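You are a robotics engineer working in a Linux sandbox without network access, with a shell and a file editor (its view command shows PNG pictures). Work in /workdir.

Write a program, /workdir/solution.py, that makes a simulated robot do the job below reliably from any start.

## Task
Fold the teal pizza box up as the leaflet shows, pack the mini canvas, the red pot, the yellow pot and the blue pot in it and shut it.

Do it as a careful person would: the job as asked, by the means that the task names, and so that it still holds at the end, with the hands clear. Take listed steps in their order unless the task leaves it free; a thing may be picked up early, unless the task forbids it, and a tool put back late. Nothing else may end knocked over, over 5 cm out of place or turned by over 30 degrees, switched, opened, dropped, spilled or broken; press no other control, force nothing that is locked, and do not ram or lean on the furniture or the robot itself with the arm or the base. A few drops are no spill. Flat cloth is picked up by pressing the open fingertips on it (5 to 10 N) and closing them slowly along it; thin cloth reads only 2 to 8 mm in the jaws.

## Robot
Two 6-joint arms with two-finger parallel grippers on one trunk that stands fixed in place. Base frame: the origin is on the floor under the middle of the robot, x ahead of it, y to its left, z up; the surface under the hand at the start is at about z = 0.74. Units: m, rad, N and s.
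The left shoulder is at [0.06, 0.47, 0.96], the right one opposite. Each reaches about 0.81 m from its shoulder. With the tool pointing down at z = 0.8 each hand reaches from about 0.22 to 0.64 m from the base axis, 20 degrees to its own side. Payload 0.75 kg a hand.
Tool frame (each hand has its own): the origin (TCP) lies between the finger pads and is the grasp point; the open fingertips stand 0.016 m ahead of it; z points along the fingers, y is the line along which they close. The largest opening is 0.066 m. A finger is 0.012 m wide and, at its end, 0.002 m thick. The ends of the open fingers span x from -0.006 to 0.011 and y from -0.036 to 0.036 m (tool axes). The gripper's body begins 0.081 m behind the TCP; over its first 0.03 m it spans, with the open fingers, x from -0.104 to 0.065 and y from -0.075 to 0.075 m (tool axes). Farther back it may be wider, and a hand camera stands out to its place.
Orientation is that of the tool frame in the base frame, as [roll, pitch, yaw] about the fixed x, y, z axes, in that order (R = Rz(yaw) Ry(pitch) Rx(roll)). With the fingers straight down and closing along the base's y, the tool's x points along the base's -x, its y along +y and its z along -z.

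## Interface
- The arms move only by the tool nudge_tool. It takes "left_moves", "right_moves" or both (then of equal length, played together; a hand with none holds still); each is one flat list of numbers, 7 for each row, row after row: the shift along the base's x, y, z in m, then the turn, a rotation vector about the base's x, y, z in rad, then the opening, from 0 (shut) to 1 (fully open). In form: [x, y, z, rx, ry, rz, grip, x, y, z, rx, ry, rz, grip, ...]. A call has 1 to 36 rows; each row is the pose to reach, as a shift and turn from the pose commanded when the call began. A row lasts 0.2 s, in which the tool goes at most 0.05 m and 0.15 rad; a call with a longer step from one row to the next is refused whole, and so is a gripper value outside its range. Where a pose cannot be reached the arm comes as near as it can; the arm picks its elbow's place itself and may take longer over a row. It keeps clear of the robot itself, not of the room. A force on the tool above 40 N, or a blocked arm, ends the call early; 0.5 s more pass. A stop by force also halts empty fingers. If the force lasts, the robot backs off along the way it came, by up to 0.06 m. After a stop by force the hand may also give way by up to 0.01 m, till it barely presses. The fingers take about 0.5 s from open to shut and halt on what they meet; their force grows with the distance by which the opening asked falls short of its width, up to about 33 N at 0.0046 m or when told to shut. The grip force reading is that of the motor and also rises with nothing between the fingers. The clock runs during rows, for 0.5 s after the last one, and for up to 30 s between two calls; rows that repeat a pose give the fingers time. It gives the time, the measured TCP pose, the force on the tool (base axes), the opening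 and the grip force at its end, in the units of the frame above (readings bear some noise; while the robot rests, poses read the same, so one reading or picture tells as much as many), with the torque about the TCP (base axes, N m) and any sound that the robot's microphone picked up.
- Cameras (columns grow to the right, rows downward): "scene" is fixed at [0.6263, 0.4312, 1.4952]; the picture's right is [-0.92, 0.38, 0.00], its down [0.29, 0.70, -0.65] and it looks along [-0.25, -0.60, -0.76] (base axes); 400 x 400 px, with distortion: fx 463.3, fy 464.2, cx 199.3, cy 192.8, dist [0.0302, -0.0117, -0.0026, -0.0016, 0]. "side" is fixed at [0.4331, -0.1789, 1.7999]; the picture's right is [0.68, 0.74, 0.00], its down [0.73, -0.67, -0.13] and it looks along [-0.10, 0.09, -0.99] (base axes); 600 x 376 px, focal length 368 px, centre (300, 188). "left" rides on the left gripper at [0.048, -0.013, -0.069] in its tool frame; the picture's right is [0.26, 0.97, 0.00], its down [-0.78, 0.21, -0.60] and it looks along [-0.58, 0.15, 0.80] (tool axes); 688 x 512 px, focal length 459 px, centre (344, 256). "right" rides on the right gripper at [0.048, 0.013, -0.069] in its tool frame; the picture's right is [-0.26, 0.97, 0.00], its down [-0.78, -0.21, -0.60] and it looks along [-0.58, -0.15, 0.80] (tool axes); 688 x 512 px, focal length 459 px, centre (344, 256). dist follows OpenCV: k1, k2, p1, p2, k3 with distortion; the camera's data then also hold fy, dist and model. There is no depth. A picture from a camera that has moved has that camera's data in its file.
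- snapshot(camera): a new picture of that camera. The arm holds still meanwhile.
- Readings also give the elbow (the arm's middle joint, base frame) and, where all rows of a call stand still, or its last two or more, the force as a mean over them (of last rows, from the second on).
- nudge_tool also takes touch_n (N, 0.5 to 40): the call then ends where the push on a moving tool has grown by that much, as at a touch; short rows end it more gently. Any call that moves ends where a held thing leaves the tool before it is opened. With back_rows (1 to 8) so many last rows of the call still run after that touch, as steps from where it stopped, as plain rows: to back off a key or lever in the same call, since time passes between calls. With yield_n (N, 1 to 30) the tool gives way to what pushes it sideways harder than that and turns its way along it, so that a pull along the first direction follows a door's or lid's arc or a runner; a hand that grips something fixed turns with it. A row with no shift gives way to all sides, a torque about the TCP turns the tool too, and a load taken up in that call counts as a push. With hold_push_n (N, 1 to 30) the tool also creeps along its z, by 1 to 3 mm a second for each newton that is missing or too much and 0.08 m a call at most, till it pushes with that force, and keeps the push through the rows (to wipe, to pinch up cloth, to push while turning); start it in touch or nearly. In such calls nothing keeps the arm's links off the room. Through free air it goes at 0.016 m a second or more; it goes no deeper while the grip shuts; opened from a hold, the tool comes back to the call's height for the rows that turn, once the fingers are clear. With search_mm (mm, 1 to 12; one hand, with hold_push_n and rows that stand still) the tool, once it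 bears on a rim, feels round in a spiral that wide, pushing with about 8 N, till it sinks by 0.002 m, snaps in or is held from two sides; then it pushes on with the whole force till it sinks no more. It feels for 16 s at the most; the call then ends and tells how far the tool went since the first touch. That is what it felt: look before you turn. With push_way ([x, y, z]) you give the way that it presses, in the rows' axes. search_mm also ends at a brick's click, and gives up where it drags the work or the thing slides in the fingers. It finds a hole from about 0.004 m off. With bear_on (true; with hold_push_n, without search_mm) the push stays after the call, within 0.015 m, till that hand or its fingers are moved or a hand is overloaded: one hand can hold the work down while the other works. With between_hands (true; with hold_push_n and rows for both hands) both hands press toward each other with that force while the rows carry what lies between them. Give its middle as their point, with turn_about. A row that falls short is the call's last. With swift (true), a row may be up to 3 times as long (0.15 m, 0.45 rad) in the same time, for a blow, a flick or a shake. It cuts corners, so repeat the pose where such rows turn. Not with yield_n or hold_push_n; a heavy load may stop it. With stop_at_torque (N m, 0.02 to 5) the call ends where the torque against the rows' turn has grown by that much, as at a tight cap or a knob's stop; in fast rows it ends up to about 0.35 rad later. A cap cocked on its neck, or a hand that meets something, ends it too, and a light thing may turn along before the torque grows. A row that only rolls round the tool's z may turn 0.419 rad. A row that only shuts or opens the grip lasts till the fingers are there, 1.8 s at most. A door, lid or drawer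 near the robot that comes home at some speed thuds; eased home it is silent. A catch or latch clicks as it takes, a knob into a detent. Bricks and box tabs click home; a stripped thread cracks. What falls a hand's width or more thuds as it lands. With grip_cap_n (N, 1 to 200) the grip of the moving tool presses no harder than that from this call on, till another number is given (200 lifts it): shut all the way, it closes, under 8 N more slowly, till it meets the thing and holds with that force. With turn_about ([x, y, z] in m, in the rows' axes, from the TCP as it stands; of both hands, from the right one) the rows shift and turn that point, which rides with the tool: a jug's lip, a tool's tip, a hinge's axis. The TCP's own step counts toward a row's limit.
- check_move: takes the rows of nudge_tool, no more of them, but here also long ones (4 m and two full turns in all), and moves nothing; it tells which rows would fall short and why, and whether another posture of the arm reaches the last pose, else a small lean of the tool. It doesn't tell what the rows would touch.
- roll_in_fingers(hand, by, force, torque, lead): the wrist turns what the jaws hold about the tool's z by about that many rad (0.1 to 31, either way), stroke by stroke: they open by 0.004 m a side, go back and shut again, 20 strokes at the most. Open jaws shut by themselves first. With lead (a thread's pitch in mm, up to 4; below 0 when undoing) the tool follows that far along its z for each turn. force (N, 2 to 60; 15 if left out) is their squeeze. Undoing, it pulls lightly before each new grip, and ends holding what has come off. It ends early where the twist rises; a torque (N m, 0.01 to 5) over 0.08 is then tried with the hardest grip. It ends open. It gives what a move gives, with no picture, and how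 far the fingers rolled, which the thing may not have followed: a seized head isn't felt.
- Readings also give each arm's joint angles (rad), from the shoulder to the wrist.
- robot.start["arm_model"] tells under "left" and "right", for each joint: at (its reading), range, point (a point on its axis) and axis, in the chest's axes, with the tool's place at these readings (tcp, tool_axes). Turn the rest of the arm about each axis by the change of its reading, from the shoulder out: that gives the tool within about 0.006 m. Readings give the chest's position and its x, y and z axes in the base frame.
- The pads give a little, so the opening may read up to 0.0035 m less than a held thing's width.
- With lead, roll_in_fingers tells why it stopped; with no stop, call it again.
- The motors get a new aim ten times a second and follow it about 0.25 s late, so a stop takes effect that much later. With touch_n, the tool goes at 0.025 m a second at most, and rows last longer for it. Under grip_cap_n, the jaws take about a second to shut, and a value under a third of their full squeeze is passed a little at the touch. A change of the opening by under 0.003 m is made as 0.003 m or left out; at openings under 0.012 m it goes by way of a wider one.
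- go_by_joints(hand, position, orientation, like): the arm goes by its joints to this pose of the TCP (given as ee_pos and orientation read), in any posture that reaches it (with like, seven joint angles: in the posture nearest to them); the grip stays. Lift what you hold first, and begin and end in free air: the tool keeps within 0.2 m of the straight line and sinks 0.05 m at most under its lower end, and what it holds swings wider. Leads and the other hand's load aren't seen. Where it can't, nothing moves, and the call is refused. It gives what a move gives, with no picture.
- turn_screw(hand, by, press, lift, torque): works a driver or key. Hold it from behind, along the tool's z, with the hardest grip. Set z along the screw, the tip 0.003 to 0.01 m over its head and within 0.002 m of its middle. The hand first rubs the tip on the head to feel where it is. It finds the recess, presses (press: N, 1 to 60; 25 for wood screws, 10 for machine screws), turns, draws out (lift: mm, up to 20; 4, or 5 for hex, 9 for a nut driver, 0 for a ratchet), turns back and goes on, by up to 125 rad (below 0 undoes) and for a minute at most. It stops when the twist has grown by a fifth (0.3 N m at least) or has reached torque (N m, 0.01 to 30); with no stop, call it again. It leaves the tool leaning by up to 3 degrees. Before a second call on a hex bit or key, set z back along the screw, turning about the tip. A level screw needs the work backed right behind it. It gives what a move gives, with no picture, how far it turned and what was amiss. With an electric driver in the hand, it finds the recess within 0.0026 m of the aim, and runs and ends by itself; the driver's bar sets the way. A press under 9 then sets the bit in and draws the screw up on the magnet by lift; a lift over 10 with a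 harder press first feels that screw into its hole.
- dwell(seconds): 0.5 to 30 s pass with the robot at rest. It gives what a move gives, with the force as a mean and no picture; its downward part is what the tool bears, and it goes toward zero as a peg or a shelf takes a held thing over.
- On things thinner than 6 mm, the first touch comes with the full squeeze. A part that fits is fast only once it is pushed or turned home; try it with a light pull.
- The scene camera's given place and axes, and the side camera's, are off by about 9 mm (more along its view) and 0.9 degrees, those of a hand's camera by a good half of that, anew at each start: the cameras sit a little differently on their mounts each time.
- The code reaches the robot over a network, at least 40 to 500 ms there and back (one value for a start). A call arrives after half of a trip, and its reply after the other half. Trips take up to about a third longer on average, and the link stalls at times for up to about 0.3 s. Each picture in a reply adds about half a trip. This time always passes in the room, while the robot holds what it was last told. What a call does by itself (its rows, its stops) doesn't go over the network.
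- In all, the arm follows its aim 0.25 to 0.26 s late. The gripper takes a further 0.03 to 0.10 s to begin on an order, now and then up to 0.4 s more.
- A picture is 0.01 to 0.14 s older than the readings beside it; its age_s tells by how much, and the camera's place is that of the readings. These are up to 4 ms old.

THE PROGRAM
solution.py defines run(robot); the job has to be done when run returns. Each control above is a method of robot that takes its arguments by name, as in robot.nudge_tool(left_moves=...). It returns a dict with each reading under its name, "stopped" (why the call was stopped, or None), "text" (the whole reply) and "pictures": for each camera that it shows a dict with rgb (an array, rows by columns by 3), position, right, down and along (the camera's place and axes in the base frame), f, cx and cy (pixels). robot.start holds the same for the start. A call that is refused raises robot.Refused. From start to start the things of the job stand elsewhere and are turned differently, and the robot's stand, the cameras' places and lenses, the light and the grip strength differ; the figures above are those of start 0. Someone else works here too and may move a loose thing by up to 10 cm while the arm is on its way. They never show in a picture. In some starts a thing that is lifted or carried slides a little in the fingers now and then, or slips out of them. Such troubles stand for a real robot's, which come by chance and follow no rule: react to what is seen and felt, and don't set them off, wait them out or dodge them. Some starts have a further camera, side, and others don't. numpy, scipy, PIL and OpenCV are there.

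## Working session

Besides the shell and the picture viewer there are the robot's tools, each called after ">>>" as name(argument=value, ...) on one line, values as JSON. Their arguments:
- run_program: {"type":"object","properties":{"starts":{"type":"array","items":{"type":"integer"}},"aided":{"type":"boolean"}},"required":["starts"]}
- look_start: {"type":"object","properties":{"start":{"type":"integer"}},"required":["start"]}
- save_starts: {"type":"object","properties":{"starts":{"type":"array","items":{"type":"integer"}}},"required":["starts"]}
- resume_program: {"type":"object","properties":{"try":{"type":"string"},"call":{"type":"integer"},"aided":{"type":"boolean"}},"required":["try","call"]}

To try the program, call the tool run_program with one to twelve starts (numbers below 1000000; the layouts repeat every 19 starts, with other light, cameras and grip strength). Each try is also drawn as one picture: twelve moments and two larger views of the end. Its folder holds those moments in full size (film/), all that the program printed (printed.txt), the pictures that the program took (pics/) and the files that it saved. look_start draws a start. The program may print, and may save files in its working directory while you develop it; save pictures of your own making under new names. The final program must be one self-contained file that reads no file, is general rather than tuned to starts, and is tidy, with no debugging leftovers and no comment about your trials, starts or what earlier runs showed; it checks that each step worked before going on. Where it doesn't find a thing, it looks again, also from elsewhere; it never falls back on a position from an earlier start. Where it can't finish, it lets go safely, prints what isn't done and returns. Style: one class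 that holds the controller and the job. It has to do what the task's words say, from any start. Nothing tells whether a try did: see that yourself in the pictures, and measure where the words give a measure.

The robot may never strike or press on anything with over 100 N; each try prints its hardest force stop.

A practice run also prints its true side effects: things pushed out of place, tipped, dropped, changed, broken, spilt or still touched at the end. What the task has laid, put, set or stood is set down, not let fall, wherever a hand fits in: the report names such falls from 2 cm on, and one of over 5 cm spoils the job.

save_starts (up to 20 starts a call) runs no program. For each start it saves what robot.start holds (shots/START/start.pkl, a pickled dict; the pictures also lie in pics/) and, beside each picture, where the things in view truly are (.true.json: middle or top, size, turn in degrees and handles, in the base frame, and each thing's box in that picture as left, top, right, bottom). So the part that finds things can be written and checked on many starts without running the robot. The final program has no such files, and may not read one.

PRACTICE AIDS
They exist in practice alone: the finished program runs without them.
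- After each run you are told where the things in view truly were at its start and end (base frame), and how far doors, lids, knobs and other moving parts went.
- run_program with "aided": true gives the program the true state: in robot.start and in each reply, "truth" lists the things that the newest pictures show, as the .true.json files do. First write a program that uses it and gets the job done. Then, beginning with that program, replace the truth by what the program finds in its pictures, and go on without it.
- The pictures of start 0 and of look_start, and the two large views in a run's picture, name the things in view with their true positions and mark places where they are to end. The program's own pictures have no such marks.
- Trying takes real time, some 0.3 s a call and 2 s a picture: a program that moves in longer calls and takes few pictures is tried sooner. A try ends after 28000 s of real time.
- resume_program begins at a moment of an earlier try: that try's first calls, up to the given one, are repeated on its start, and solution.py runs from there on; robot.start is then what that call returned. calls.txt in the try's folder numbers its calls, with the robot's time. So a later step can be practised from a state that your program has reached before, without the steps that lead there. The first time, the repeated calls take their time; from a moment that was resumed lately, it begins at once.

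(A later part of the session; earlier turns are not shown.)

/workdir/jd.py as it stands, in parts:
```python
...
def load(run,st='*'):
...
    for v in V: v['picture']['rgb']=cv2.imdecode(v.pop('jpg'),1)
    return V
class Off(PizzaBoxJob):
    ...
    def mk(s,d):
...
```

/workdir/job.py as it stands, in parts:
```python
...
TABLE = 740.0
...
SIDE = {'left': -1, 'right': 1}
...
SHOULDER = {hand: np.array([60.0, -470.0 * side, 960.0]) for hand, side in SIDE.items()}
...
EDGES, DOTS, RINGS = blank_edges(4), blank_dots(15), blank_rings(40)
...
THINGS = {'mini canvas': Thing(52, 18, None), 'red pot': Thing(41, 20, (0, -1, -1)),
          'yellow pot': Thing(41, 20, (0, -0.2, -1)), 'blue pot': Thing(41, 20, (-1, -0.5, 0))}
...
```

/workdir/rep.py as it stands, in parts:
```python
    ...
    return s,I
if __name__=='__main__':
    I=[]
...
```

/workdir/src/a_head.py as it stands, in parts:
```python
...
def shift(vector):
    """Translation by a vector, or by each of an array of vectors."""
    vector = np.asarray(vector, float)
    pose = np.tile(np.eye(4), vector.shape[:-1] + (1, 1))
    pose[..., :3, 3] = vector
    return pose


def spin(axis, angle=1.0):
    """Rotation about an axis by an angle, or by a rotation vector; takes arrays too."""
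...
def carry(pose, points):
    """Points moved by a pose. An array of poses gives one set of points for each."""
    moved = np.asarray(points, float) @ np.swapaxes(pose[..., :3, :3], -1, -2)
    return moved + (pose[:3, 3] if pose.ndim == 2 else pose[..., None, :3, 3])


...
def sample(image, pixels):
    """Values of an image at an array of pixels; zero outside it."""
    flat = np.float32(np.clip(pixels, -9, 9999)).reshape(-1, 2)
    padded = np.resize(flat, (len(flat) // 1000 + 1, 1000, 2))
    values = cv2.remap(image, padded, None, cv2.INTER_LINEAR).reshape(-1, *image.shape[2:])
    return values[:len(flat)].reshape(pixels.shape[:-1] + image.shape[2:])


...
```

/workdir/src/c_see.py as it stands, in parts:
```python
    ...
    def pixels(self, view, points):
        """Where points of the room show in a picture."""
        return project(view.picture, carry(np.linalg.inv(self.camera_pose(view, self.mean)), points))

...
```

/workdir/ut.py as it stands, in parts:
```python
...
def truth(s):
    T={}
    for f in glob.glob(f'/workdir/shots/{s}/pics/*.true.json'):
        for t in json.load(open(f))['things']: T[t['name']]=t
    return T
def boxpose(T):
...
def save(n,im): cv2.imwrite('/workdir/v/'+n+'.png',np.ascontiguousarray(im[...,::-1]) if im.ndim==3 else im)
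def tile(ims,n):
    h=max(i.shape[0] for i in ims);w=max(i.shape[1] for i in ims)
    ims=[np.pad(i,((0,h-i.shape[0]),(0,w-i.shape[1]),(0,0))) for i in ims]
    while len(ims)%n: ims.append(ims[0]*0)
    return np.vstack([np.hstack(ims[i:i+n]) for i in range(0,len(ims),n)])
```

```bash
cd /workdir; cat jd.py solution.py; cat dev1.py dev2.py | head -170
```

```text
import sys,pickle,copy,time,glob,traceback
from job import *
import job,ut
SH={'right side':'Rs','left side':'Ls','right front ear':'Rfe','left front ear':'Lfe','right back ear':'Rbe','left back ear':'Lbe','front wall':'fw','wall top':'top','inner wall':'iw','back wall':'bw','lid':'lid','right wing':'Rw','left wing':'Lw','flap':'flap'}
def tname(n): return n.replace('teal pizza box ','').replace('lid wing','wing').replace('lid flap','flap')
class Dev(PizzaBoxJob):
    def __init__(s,robot,state=None):
        s.n=0; s.tr={}; s.fresh={}; s.views=[]; s.states={}
        super().__init__(robot)
        if state:
            S=pickle.load(open(glob.glob(f'/workdir/runs/{state[0]:03d}_start{state[1]}/states.pkl')[0],'rb')); s.__dict__.update(S[state[2]])
        s.upd(robot.start)
    def upd(s,r):
        if r.get('truth'): s.fresh={tname(t['name']):t for t in r['truth']}; s.tr.update(s.fresh)
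    def call(s,control,**k):
        r=super().call(control,**k); s.n+=1; s.upd(r)
        x=[l for l in r['text'].split('\n') if 'reach' in l or 'heard' in l or 'short' in l]
        if r.get('stopped') or x: print('  !!',s.n,r.get('stopped'),x)
        return r
    def view(s,camera,reply=None):
        v=super().view(camera,reply); v.n=s.n
        s.views.append(dict(camera=camera,picture=v.picture,joints=getattr(v,'joints',None),opening=getattr(v,'opening',None),truth=copy.deepcopy(s.tr),fresh=list(s.fresh),n=s.n,mean=s.mean.copy(),cov=s.cov.copy()))
        return v
    def store(s):
        s.states[s.n]=copy.deepcopy({k:v for k,v in s.__dict__.items() if k not in('robot','views','states','reading','last_fit')}); pickle.dump(s.states,open('states.pkl','wb'))
    def dump(s):
        for v in s.views:
            if 'rgb' in v['picture']: v['picture']=dict(v['picture']); v['jpg']=cv2.imencode('.png',v['picture'].pop('rgb'))[1]
        pickle.dump(s.views,open('views.pkl','wb'))
def load(run,st='*'):
    V=pickle.load(open(glob.glob(f'/workdir/runs/{run:03d}_start{st}/views.pkl')[0],'rb'))
    for v in V: v['picture']['rgb']=cv2.imdecode(v.pop('jpg'),1)
    return V
class Off(PizzaBoxJob):
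    "offline replay"
    def __init__(s):
        class R: start=ut.start(17)
        super().__init__(R)
    def mk(s,d):
        v=SimpleNamespace(camera=d['camera'],picture=d['picture'],teal=tealness(d['picture']['rgb']),joints=d['joints'],opening=d['opening']); s.mask_robot(v); return v
    def draw(s,v,g=.7):
        im=(255*(v.picture['rgb']/255)**g).astype(np.uint8); pn,e=s.visible_edges(v,s.mean)
        for u in project(v.picture,on_panels(s.panels_in_camera(v,s.mean),pn,e[0])): cv2.circle(im,tuple(np.int32(u*8).tolist()),12,(255,255,0),-1,shift=3)
        if v.camera in SIDE:
            for k in(-1,1): cv2.polylines(im,[np.int32(project(v.picture,carry(s.tip_in_camera(v,s.mean),finger_outline(v.opening,k))))],False,(255,0,255))
        return im
def truebox(T):
    b=ut.boxpose({('teal pizza box '+k if 'teal' not in k else k).replace(' flap',' lid flap'):t for k,t in T.items()}); return np.array([b[0]*1000,b[1]*1000,np.degrees(b[2])])
import sys; sys.path.insert(0,'/workdir')
from jd import *
def run(robot):
    s=Dev(robot); s.find_blank(); yaw=s.mean[BOX][5]
    try:
        for h in ('right','left'):
            k=SIDE[h]; y=0 if h=='left' else 60
            for (bx,by),look,H,lean,roll in (((0,y),50*k,200,0,0),((0,y),60*k,100,0,0),((60,y),0,130,-15,15),((-60,y),90*k,130,15,-15),((0,y),130*k,150,0,0),((0,y+50*k),-30*k,150,0,0),((0,y),-90*k,120,-10,0),((0,y),50*k,60,25,0)):
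                s.peer(h,s.in_room(bx,by),look,H,lean,roll)
        for t,look in (((560,0),-20),((540,200),0),((380,300),70)): s.peer('left',(*t,TABLE),look,220)
        s.park('left'); s.peer('right',(560,-60,TABLE),30,220)
    finally: s.dump()
from dev0 import *
import ut,time
def hom(p,R): T=np.eye(4); T[:3,:3]=R; T[:3,3]=p; return T
KP=np.array([43,265,227,10,37,10.])
class D1:
    def __init__(s,robot,state=None):
        s.robot=robot; s.r=robot.start; s.log=[]; s.cal=pickle.load(open('/workdir/v/c17.pkl','rb'))
        s.cmd={};s.goal={};s.dir={};s.grip={h:1.0 for h in SG}; s.bias={h:np.zeros(6) for h in SG}; s.tr={}; s.n=0
        s.states={}; s.force={h:np.zeros(3) for h in SG}
        if state:
            import glob; s.__dict__.update(pickle.load(open(glob.glob(f'/workdir/runs/{state[0]:03d}*/states.pkl')[0],'rb'))[state[1]]); s.n=state[1]
        s.upd(s.r)
    def keep(s,name):
        pickle.dump({k:getattr(s,k) for k in('cmd','goal','dir','grip','bias','tr','force')},open(name+'.pkl','wb')); print('KEEP',name,'calls',s.n)
    def upd(s,r):
        if 'left_ee_pos' in r: s.r=r
        for t in r.get('truth',[]): s.tr[t['name'].replace('teal pizza box ','')]=t
        s.seen=[t['name'].replace('teal pizza box ','') for t in r.get('truth',[])]
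    def store(s):
        import copy; s.states[s.n]=copy.deepcopy({k:getattr(s,k) for k in('cmd','goal','dir','grip','bias','tr','force')}); pickle.dump(s.states,open('states.pkl','wb'))
    def call(s,f,**kw):
        r=getattr(s.robot,f)(**kw); s.n+=1; s.upd(r)
        if r.get('stopped') or 'out of reach' in r['text'] or 'sound' in r['text'] or 'heard' in r['text']: print('!!',r['stopped'],[l for l in r['text'].split('\n') if 'reach' in l or 'sound' in l or 'heard' in l])
        return r
    def tip(s,h,q=None):
        x=s.cal[h]; p,R=fk(h,(q6(s.r,h) if q is None else q)+x[:6]); return p+R@x[6:9]+x[9:12],R@Rv(x[12:15])
    def joints(s,h,p,R):
        x=s.cal[h]; R=R@Rv(-x[12:15]); q=ik(h,p-R@x[6:9]-x[9:12],R)
        assert q is not None,('unreachable',h,p)
        q=q-x[:6]; assert (q>LO).all() and (q<HI).all(),('limit',h,p,q)
        return q
    def band(s,h,q):
        g=grav(h,q)
        return np.array([0,3.9+2.3*g[1],2.9*g[2],14*g[3],17*g[4]+.5,0])/1000,np.array([5,3.5+1.1*abs(g[1]),7.5,2.5,2.3,4.6])/1000
    def jump(s,h,p,R):
        q=s.joints(h,np.array(p),R); c,b=s.band(h,q); P,Q=fk(h,q-c)
        s.call('go_by_joints',hand=h,position=[float(x) for x in P],orientation=[float(x) for x in Rot.from_matrix(Q).as_euler('xyz')],like=[float(x) for x in np.insert(q,2,0)])
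        s.cmd[h]=(P,Q); s.goal[h]=(np.array(p),R); s.dir[h]=np.zeros(6); s.bias[h]*=0; s.force[h]=np.zeros(3)
    def send(s,cm,**kw):
        import re
        n=max(len(v) for v in cm.values()); k=0; again=0
        cm={h:v+[v[-1]]*(n-len(v)) for h,v in cm.items()}
        while k<n:
            a={}
            m=max(int(max(np.linalg.norm(v[k][0]-s.cmd[h][0])/0.02,np.linalg.norm(rv(v[k][1]@s.cmd[h][1].T))/0.14)*(np.linalg.norm(v[k][0]-s.cmd[h][0])>0.045 or np.linalg.norm(rv(v[k][1]@s.cmd[h][1].T))>0.145)) for h,v in cm.items())
            for h,v in cm.items():
                P,Q=s.cmd[h]; v[k:k]=[(P+(v[k][0]-P)*i/(m+1),Rv(rv(v[k][1]@Q.T)*i/(m+1))@Q,v[k][2]) for i in range(1,m+1)]
            n+=m
            for h,v in cm.items():
                v=v[k:k+36]; P,Q=s.cmd[h]
                a[h+'_moves']=[float(x) for p,R,g in v for x in(*(p-P),*rv(R@Q.T),g)]
                s.cmd[h]=v[-1][:2]; s.grip[h]=v[-1][2]
            r=s.call('nudge_tool',**a,**kw)
            if r['stopped']:
                for h in cm: s.cmd[h]=fk(h,q6(r,h)-s.band(h,q6(r,h))[0])
                if 'held thing' in r['stopped'] and again<8: again+=1; k+=int(re.search(r'row (\d+)',r['stopped']).group(1))-1; continue
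                return
            k+=36
    def push(s,h,q,F): return jac(h,q)[:len(F)].T@F/KP
    def path(s,v=0.025,w=0.1,hold=0,kw={},**ways):
        "ways: hand -> list of (p,R,grip,force); equal lengths are played together"
        ways={h:(x if isinstance(x,list) else [x]) for h,x in ways.items()}; cm={h:[] for h in ways}
        for k in range(len(next(iter(ways.values())))):
            seg={}
            for h,x in ways.items():
                p,R,g,F=(list(x[k])+[None]*3)[:4]; p0,R0=s.goal[h]; g0=cm[h][-1][2] if cm[h] else s.grip[h]
                seg[h]=(p0,R0,g0,p0 if p is None else np.array(p,float),R0 if R is None else R,g0 if g is None else g,np.r_[s.force[h],0,0,0][:6],np.zeros(6) if F is None else np.r_[F,0,0,0][:6])
            n=max(int(max(np.linalg.norm(a[3]-a[0])/v,np.linalg.norm(rv(a[4]@a[1].T))/w,abs(a[5]-a[2])/.35,np.linalg.norm(a[7]-a[6])/3)-1e-6)+1 for a in seg.values())
            for h,(p0,R0,g0,p,R,g,F0,F) in seg.items():
                q0=s.joints(h,p0,R0); r=rv(R@R0.T)
                for i in range(1,n+1):
                    q=s.joints(h,p0+(p-p0)*i/n,Rv(r*i/n)@R0); d=np.clip(s.dir[h]+(q-q0)/0.001,-1,1)
                    s.bias[h]=s.bias[h]*np.exp(-abs(q-q0)/0.05)*(d*s.dir[h]>0); s.dir[h]=d; q0=q
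                    c,b=s.band(h,q); cm[h].append((*fk(h,q-c+b*d+s.bias[h]+s.push(h,q,F0+(F-F0)*i/n)),g0+(g-g0)*i/n))
                s.goal[h]=(p,R); s.force[h]=F
        s.send({h:x+[x[-1]]*hold for h,x in cm.items()},**kw)
    def settle(s,*hs,n=2,tol=0.0012):
        for k in range(n):
            cm={}
            for h in hs:
                if np.linalg.norm(s.tip(h)[0]-s.goal[h][0])<tol: continue
                q=s.joints(h,*s.goal[h]); e=q-q6(s.r,h); m=abs(e)>0.0015; same=e*s.dir[h]>0.9*abs(e)
                s.bias[h]=np.where(m,np.where(same,s.bias[h]+e,0),s.bias[h]); s.dir[h]=np.where(m,np.sign(e),s.dir[h])
                c,b=s.band(h,q); cm[h]=[(*fk(h,q-c+b*s.dir[h]+s.bias[h]+s.push(h,q,s.force[h])),s.grip[h])]
            if cm: s.send(cm)
    def box(s):
        t=s.tr['teal pizza box']; return np.array(t['centre'][:2]+[0.74]),Rz(np.radians(t['yaw']))
    def show(s,tag,*hs,parts=()):
        c,B=s.box(); t=s.tr['teal pizza box']; s.store()
        o=f"{s.n:3d} {tag:10s}"
        for h in hs:
            p=s.tip(h)[0]; o+=f" {h[0]} tip{(B.T@(p-c)*1000).round(1)} err{(B.T@(p-s.goal[h][0])*1000).round(1)} o{s.r[h+'_opening']*1000:.0f}"
        print(o,'|',t['centre'],t['yaw'],t['tilt'],{k:(s.tr[k]['now'] if k in s.seen else None) for k in parts})
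    def snap(s,c):
        r=s.call('snapshot',camera=c); s.store(); s.log.append((c,dict(s.r,pictures=r['pictures'],truth=r.get('truth')),{h:s.tip(h) for h in SG})); return r
    def dump(s): pickle.dump(s.log,open('log.pkl','wb'))
from dev1 import *
rad=np.radians; Z=np.array([0,0,1.])
def hd(a): return np.array([np.cos(rad(a)),np.sin(rad(a)),0])
def lean(R,a,toward): return Rv(rad(a)*np.cross(Z,hd(toward)))@R
def tool(look,a=0,toward=0): return lean(Rz(rad(look))@DOWN,a,toward)
SHORT={'right side':'Rs','left side':'Ls','right front ear':'Rfe','left front ear':'Lfe','right back ear':'Rbe','left back ear':'Lbe','front wall':'fw','wall top':'top','inner wall':'iw','back wall':'bw','lid':'lid','right lid wing':'Rw','left lid wing':'Lw','lid flap':'flap'}
class D2(D1):
    def fix(s):
        s.c,s.B=s.box()
    def W(s,p,R=None,o=None,f=None):
        return (s.c+s.B@np.array(p,float)/1000,None if R is None else s.B@R,None if o is None else o/66,None if f is None else (np.reshape(f,(-1,3))@s.B.T).ravel())
    def F(s,p,R,u,o,g=None,f=None):
        "the fingertip lying toward u at p"
        return s.W(np.array(p)-np.sign(R[:,1]@u)*R[:,1]*o/2,R,o if g is None else g,f)
    def loc(s,h):
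        c,B=s.box(); return B.T@(s.tip(h)[0]-c)*1000
    def ang(s,k): return s.tr[k]['now']
    def sh(s,tag,*hs,parts=None):
        s.store(); t=s.tr['teal pizza box']; o=f'{s.n} {tag}'
        for h in hs: o+=f" {h[0]}{s.loc(h).round().astype(int)} e{(s.B.T@(s.tip(h)[0]-s.goal[h][0])*1000).round().astype(int)} o{s.r[h+'_opening']*1000:.0f}/{s.r[h+'_finger_force']:.0f}"
        print(o,f"| {t['centre'][0]*1000:.0f},{t['centre'][1]*1000:.0f},{t['centre'][2]*1000:.0f} {t['yaw']:.0f} t{t['tilt']}",' '.join(f"{v}={s.ang(k):.0f}" for k,v in SHORT.items() if k in s.seen and (abs(s.ang(k))>2 if parts is None else v in parts.split())))
    def hold(s,h,x,y,R,push=20,high=70):
        z=4.5+4.8*abs(R[2,0])
        s.jump(h,*s.W((x,y,high),R)[:2]); s.path(**{h:s.W((x,y,12),R,66)}); s.settle(h,n=1)
        s.path(**{h:[s.W((x,y,z),R,66,-2*Z),s.W((x,y,z-1),R,66,-push*Z)]},v=0.006); s.sh('hold',h); print(s.r[h+'_wrist_force'],s.r[h+'_torque'])
    def lift(s,h,out,hinge,L,along,look,tilt=0,top=45,roll=-8,N=7,k=0.13,steps=3):
        u=hd(out); t=np.cross(Z,u); R=lean(lean(Rz(rad(look))@DOWN,tilt,out+90),roll,out+180)
        P=lambda a,z,f=None: s.F(u*a+t*along+Z*z,R,u,66,None,f)
        z=1.5+4.8*abs(R[2,0]); e=hinge+L
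        s.jump(h,*P(e+10,70)[:2]); s.path(**{h:P(e+10,z+5)}); s.settle(h,n=1)
        s.path(**{h:[P(e+8,z-1,-3*Z),P(e+2,z-1,-3*Z-3*u),P(e-1,z-1,-3*Z-N*u)]},v=0.004); s.sh('edge',h)
        p,Q=s.tip(h); f=s.B.T@(p-s.c+np.sign(Q[:,1]@s.B@u)*Q[:,1]*0.033)*1000; e=f@u; z=f[2]; print('   edge',e-hinge-L,z)
        def A(th,N=N):
            c,n=np.cos(rad(th)),np.sin(rad(th)); T=k*rad(min(th,0.43*th+5.7))/L*1000
            return P(e-L+L*c,z+L*n,-N*(u*c+Z*n)+T*(Z*c-u*n))
        for i in range(steps):
            s.path(**{h:[A(x) for x in np.linspace(top*i/steps,top*(i+1)/steps,4)[1:]]},v=0.008); s.sh(f'lift{top*(i+1)/steps:.0f}',h)
        r=0.57*(top-10)
        s.path(**{h:[A((top+r)/2,4),A(r,1),P(e-L+L*np.cos(rad(r))+9,z+L*np.sin(rad(r)))]}); s.sh('off',h)
    def up(s,h,z=90,o=None):
        p=s.goal[h][0].copy(); p[2]=0.74+z/1000; s.path(**{h:(p,None,None if o is None else o/66)})
    def pinch(s,h,out,hinge,L,along,look,tilt=0,top=42,span=None,inset=8,jump=True):
        u=hd(out); t=np.cross(Z,u); R0=lean(Rz(rad(look))@DOWN,tilt,out+90)
        P=lambda a,z,r,o,g=None: s.F(u*a+t*along+Z*z,lean(R0,r,out+180),-u,o,g)
        a=hinge-inset; o=min(66,L+inset+6); w=L+inset
        if jump: s.jump(h,*P(a,70,-2.2,o)[:2])
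        s.path(**{h:P(a,12,-2.2,o)}); s.settle(h)
        s.path(**{h:P(a,-10,-2.2,o)},v=0.006); s.sh('press',h)
        s.path(**{h:P(a+2,-10,-2.2,w,w-7)},kw=dict(grip_cap_n=12),hold=6); s.sh('cap',h)
        s.path(**{h:[P(a+2,-10,r,w,w-7 if r<10 else w-14) for r in np.linspace(2,top,9)]},w=0.06); s.sh('roll',h)
        s.path(**{h:[P(a+2,-10,r,w,w-14) for r in np.linspace(top,top*.5,4)[1:]]},w=0.06)
        s.path(**{h:P(a+2,2,top*.5,w,w-14)}); s.path(**{h:P(a,8,top*.5,66)},kw=dict(grip_cap_n=200)); s.sh('open',h)
    def over(s,h,out,hinge,L,along,look,t0,t1,tilt=0,roll=0,steps=6):
        u=hd(out); t=np.cross(Z,u); R=lean(lean(Rz(rad(look))@DOWN,tilt,out+90),roll,out+180)
        P=lambda a,z: s.F(u*a+t*along+Z*z,R,u,66)
        d=min(L*np.sin(rad(t0))-4,14)
        def A(th):
            c,n=np.cos(rad(th)),np.sin(rad(th))
            if th<=90: return P(hinge+L*c+1.4*n,1.4+L*n-d)
            return P(hinge+(L-d)*c+1.4*n,1.4+(L-d)*n-1.4*c)
        e=hinge+L*np.cos(rad(t0))
        s.path(**{h:[P(e+9,L*np.sin(rad(t0))+6),P(e+9,1.4+L*np.sin(rad(t0))-d)]}); s.sh('pre',h)
        off=np.zeros(3); prev=t0
        for th in np.linspace(t0,t1,steps+1)[1:]:
            s.path(**{h:[(A(x)[0]+off,A(x)[1]) for x in np.linspace(prev,th,3)[1:]]},v=0.012); prev=th
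            off+=0.8*(A(th)[0]-s.tip(h)[0]); off*=min(1,0.03/np.linalg.norm(off)); s.sh(f'th{th:.0f}',h)
        rest=0.57*(t1-10)
        s.path(**{h:[(A(x)[0]+off*(x-rest)/(t1-rest),) for x in np.linspace(t1,rest,5)[1:]]+[(A(rest)[0]+s.B@u*0.012,)]},v=0.015)
        s.up(h); s.sh('rest',h)
```

```bash
cd /workdir; cat ut.py sv.py cal.py; ls v | head -50; ls runs | tail -15
```

```text
import pickle,json,glob,cv2,numpy as np
from scipy.spatial.transform import Rotation as Rot
np.set_printoptions(precision=4,suppress=True,linewidth=170)
def start(s): return pickle.load(open(f'/workdir/shots/{s}/start.pkl','rb'))
def truth(s):
    T={}
    for f in glob.glob(f'/workdir/shots/{s}/pics/*.true.json'):
        for t in json.load(open(f))['things']: T[t['name']]=t
    return T
def boxpose(T):
    "x,y,yaw fitted to the part centres"
    if isinstance(T,list): T={t['name']:t for t in T}
    L={'left side':(-86.5,0),'right side':(86.5,0),'inner wall':(0,-149.4),'right front ear':(112.6,-88.3),'left front ear':(-112.6,-88.3),'left back ear':(-112.6,88.3),'right back ear':(112.6,88.3),'wall top':(0,-142.5),'front wall':(0,-91.5),'back wall':(0,91.5),'lid':(0,142.8),'lid flap':(0,315.9)}
    A=[(0,0)];B=[T['teal pizza box']['centre'][:2]]
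    for k,v in L.items():
        if 'teal pizza box '+k in T: A.append(v);B.append(T['teal pizza box '+k]['pivot'][:2])
    A=np.array(A)/1000;B=np.array(B); a=A-A.mean(0);b=B-B.mean(0)
    th=np.arctan2((a[:,0]*b[:,1]-a[:,1]*b[:,0]).sum(),(a*b).sum())
    R=np.array([[np.cos(th),-np.sin(th)],[np.sin(th),np.cos(th)]])
    return np.r_[B.mean(0)-R@A.mean(0),th]
def proj(p,X):
    d=X-p['position']; z=d@p['along']; x=d@p['right']/z; y=d@p['down']/z
    if 'dist' in p:
        k1,k2,p1,p2,k3=p['dist']; r=x*x+y*y; g=1+k1*r+k2*r*r+k3*r**3
        x,y=x*g+2*p1*x*y+p2*(r+2*x*x),y*g+p1*(r+2*y*y)+2*p2*x*y
    return np.stack([p['f']*x+p['cx'],p.get('fy',p['f'])*y+p['cy']],-1)
def rect(p,bp,sc=2,ext=(-170,170,-230,390),z=0.743):
    xs=np.arange(ext[0],ext[1],1/sc)/1000; ys=np.arange(ext[3],ext[2],-1/sc)/1000
    x,y=np.meshgrid(xs,ys); c,s=np.cos(bp[2]),np.sin(bp[2])
    X=np.stack([bp[0]+c*x-s*y,bp[1]+s*x+c*y,x*0+z],-1)
    u=proj(p,X).astype(np.float32)
    return cv2.remap(p['rgb'],u[...,0],u[...,1],cv2.INTER_CUBIC)
def save(n,im): cv2.imwrite('/workdir/v/'+n+'.png',np.ascontiguousarray(im[...,::-1]) if im.ndim==3 else im)
def tile(ims,n):
    h=max(i.shape[0] for i in ims);w=max(i.shape[1] for i in ims)
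    ims=[np.pad(i,((0,h-i.shape[0]),(0,w-i.shape[1]),(0,0))) for i in ims]
    while len(ims)%n: ims.append(ims[0]*0)
    return np.vstack([np.hstack(ims[i:i+n]) for i in range(0,len(ims),n)])
import sys,glob,os
from ut import *
r=sorted(glob.glob('/workdir/runs/*'))[-1] if len(sys.argv)<2 or sys.argv[1]=='-' else glob.glob('/workdir/runs/'+sys.argv[1]+'*')[0]
F=[f for f in sorted(glob.glob(r+'/pics/*.png')) if not os.path.basename(f).startswith('000')]
if len(sys.argv)>2: F=eval('F['+sys.argv[2]+']')
n=3 if len(F)<=6 else 4 if len(F)<=16 else 5; w=1500//n
I=[]
for f in F:
    im=cv2.imread(f)[...,::-1]; im=(255*(im/255)**0.7).astype(np.uint8)
    k=min(w/im.shape[1],w*.75/im.shape[0]); im=cv2.resize(im,None,fx=k,fy=k,interpolation=cv2.INTER_AREA)
    cv2.putText(im,os.path.basename(f)[:-4],(3,14),0,0.5,(255,255,0),1); I.append(im)
save('a',tile(I,n)); print(r)
from jd import *
np.set_printoptions(precision=1,suppress=True,linewidth=200)
OUT={}
for st in (19,20,21,22,23,26,29,31,32,33):
    V=load(63,st); s=Off(); k=[i for i,v in enumerate(V) if v['camera']=='scene'][-1]; T=V[-1]['truth']; tb=truebox(T); t0=time.time()
    P=s.search_box([s.mk(d) for d in V[:k+1] if d['camera']!='side'],(400,-100,0),(200,240,176)); W=[s.mk(d) for d in V[k+1:k+3]]
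    for v in W: s.absorb_fingers(v)
    o=f"{[int(wrap(p[2]-tb[2])) for p in P]} {s.choose_place(P,W)} "
    for d in V[k+3:]:
        v=s.mk(d); s.absorb_fingers(v); o+='+' if s.absorb(v) else '-'
    m=s.mean[BOX]; print(st,o,[a.sighted for a in s.arms.values()],m[:2]-tb[:2],round(wrap(m[5]-tb[2]),1),f'{time.time()-t0:.0f}s'); OUT[st]=(s.mean,s.cov)
    G=shift((m[0],m[1],0))@spin(Z,m[5]-tb[2])@shift((-tb[0],-tb[1],0)); o='    '; t0=time.time()
    for nm in THINGS:
        c=carry(G,np.array(T[nm]['centre'])*1000); o+=f' |{nm[:3]}'
        for d in [V[k+1],V[k+9]]+V[-4:]:
            p=s.spot(s.mk(d),nm); o+=f' {s.last_score:.1f}'
            if p is not None: o+=f"({length(p[:2,3]-c[:2]):.0f}"+(f",{wrap(bearing(p[:3,0])-T[nm]['yaw']):.0f})" if nm[0]=='m' else ')')
    print(o,f'{time.time()-t0:.0f}s')
pickle.dump(OUT,open('v/cal63.pkl','wb'))
a.png
b.png
c17.pkl
cal17.pkl
cal63.pkl
058_start17
059_start17
060_start17
061_start17
062_start17
063_start19
063_start20
063_start21
063_start22
063_start23
063_start26
063_start29
063_start31
063_start32
063_start33
```

View /workdir/start0/pics/000_scene.png

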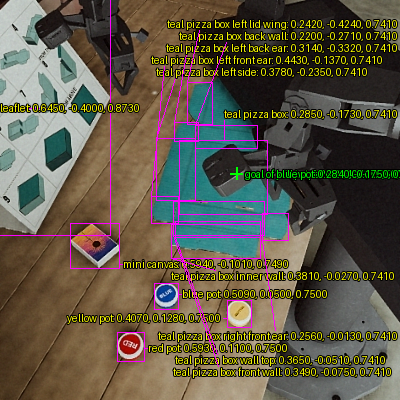

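```bash
cd /workdir; cat > plan.py <<'E'
from jd import *
def layout(st):
    T=ut.truth(st); b=ut.boxpose(T); b=np.array([b[0]*1000,b[1]*1000,np.degrees(b[2])%360])
    return b,{n:np.r_[np.array(T[n]['centre'][:2])*1000,T[n].get('yaw',0)] for n in THINGS if n in T},[t for k,t in T.items() if 'leaf' in k]
def px(p): p=np.asarray(p,float); return np.int32(np.stack([(500-p[...,1])*.3,(850-p[...,0])*.3],-1))
def canvas():
    im=np.full((255,360,3),255,np.uint8); cv2.line(im,px((190,500)).tolist(),px((190,-700)).tolist(),(0,0,0))
    for h in SIDE: cv2.circle(im,px(SHOULDER[h][:2]).tolist(),int(590*.3),(200,200,200))
    return im
def dbox(im,b,c=(0,150,150)):
    P=shift((b[0],b[1],0))@spin(Z,b[2])
    for r in RINGS: cv2.polylines(im,[px(carry(P,r)[:,:2])],True,c)
def ditems(im,I):
    for (n,p),c in zip(I.items(),((200,0,200),(255,0,0),(200,180,0),(0,0,255))):
        if n[0]=='m': cv2.fillPoly(im,[px(carry(shift((p[0],p[1],0))@spin(Z,p[2]),[(-26,-38,0),(26,-38,0),(26,38,0),(-26,38,0)])[:,:2])],c)
        else: cv2.circle(im,px(p[:2]).tolist(),6,c,-1)
if __name__=='__main__':
    ims=[]
    for st in range(19):
        b,I,L=layout(st); im=canvas(); dbox(im,b); ditems(im,I)
        for t in L:
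            s=np.array(t['size'])*500; cv2.polylines(im,[px(carry(shift(np.array(t['centre'])*1000)@spin(Z,t['yaw']),[(-s[0],-s[1],0),(s[0],-s[1],0),(s[0],s[1],0),(-s[0],s[1],0)])[:,:2])],True,(100,100,100))
        cv2.putText(im,str(st),(5,20),0,.6,(0,0,0)); cv2.rectangle(im,(0,0),(359,254),(0,0,0)); ims.append(im)
        print(st,b.round().astype(int),[p.round().astype(int).tolist()[:3 if n[0]=='m' else 2] for n,p in I.items()])
    ut.save('a',ut.tile(ims,4))
E
python3 plan.py
```

```text
0 [ 285 -173  147] [[594, -101, 26], [593, 110], [407, 128], [509, 50]]
1 [400 -52 192] [[441, 362, 84], [559, 237], [314, 322], [449, 219]]
2 [ 310 -181  156] [[603, 239, -50], [365, 129], [526, 153], [455, 30]]
3 [ 294 -192  119] [[527, 7, -178], [323, 90], [575, -98], [437, 189]]
4 [ 495 -113  179] [[603, 300, -88], [546, 208], [446, 249], [395, 387]]
5 [480 -18 200] [[558, 223, -177], [631, 282], [459, 271], [390, 257]]
6 [ 353 -101  156] [[607, 53, -36], [400, 166], [570, -175], [603, 168]]
7 [ 433 -260  114] [[663, 163, -10], [460, -36], [548, -28], [361, -34]]
8 [ 284 -119  160] [[531, 21, 134], [410, 120], [505, -145], [622, 143]]
9 [418 -90 190] [[349, 244, 107], [358, 360], [541, 223], [253, 263]]
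10 [ 311 -148  113] [[627, 188, -86], [498, 257], [311, 74], [467, 76]]
11 [366 -43 213] [[396, 239, 176], [303, 223], [517, 323], [569, 210]]
12 [ 329 -249   99] [[581, 79, -49], [379, -24], [585, -19], [485, -26]]
13 [ 341 -256  145] [[643, 84, 134], [501, 175], [508, -71], [550, -1]]
14 [ 379 -131   19] [[456, 225, -20], [549, 230], [248, 323], [368, 413]]
15 [418 -84 211] [[358, 278, 108], [536, 221], [606, 325], [448, 252]]
16 [ 351 -183  171] [[610, 157, -81], [446, 144], [581, 10], [569, -136]]
17 [408 -32 177] [[551, 341, -136], [433, 311], [379, 222], [285, 218]]
18 [505  -2 187] [[342, 317, -88], [538, 286], [465, 304], [352, 211]]
```

View /workdir/v/a.png

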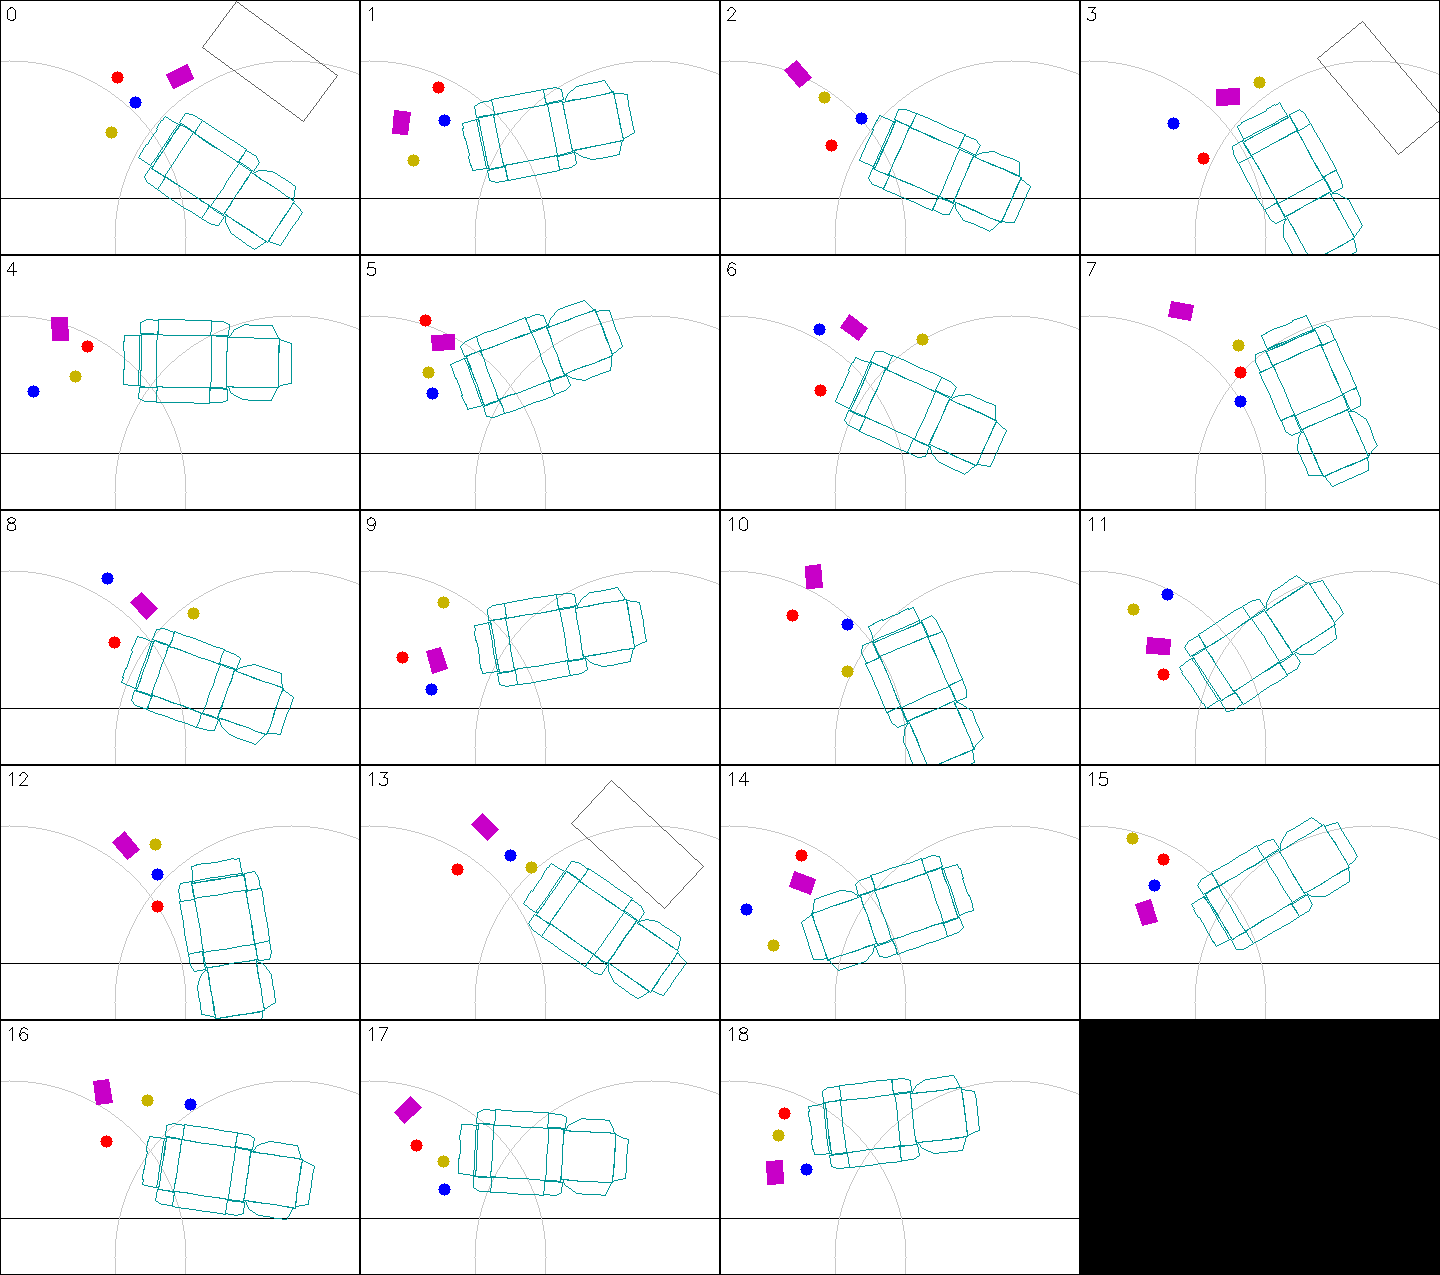

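```bash
cd /workdir; cat > t.py <<'E'
from jd import *
C=pickle.load(open('v/cal63.pkl','rb')); ims=[]
x,y=np.mgrid[800:150:-3,520:-420:-3]; P=np.stack([x,y,0*x+TABLE],-1)
for st in (19,20,21,23,26,29,31,32,33):
    V=load(63,st); s=Off(); s.mean,s.cov=C[st]; k=[i for i,v in enumerate(V) if v['camera']=='scene'][-1]
    best=np.full(x.shape,9.); im=np.zeros(x.shape+(3,))
    for d in V[k:]:
        v=s.mk(d); u=s.pixels(v,P); f=sample(v.free,u)>.9; t=np.where(f,sample(v.teal,u),9)
        m=t<best; best[m]=t[m]; im[m]=sample(np.float32(v.picture['rgb']),u)[m]
    ims+=[np.uint8(255*(im/255)**.7),np.uint8(np.stack([best<-.05,best<-.1,best>1],-1)*255)]
ut.save('a',ut.tile(ims,4))
E
python3 t.py; ls runs/062_start17; cat runs/062_start17/*.txt | tail -5 | cut -c1-300
```

```text
calls.txt
film
film.png
pics
printed.txt
solution.py
states.pkl
    q=s.joints(h,p0+(p-p0)*i/n,Rv(r*i/n)@R0); d=np.clip(s.dir[h]+(q-q0)/0.001,-1,1)
  File "/workdir/dev1.py", line 30, in joints
    q=q-x[:6]; assert (q>LO).all() and (q<HI).all(),('limit',h,p,q)
                      ^^^^^^^^^^^^^^^^^^^^^^^^^^^^^
AssertionError: ('limit', 'left', array([0.4578, 0.012 , 0.7435]), array([0.8279, 1.292 , 0.3652, 0.0769, 1.4656, 0.4841]))
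```

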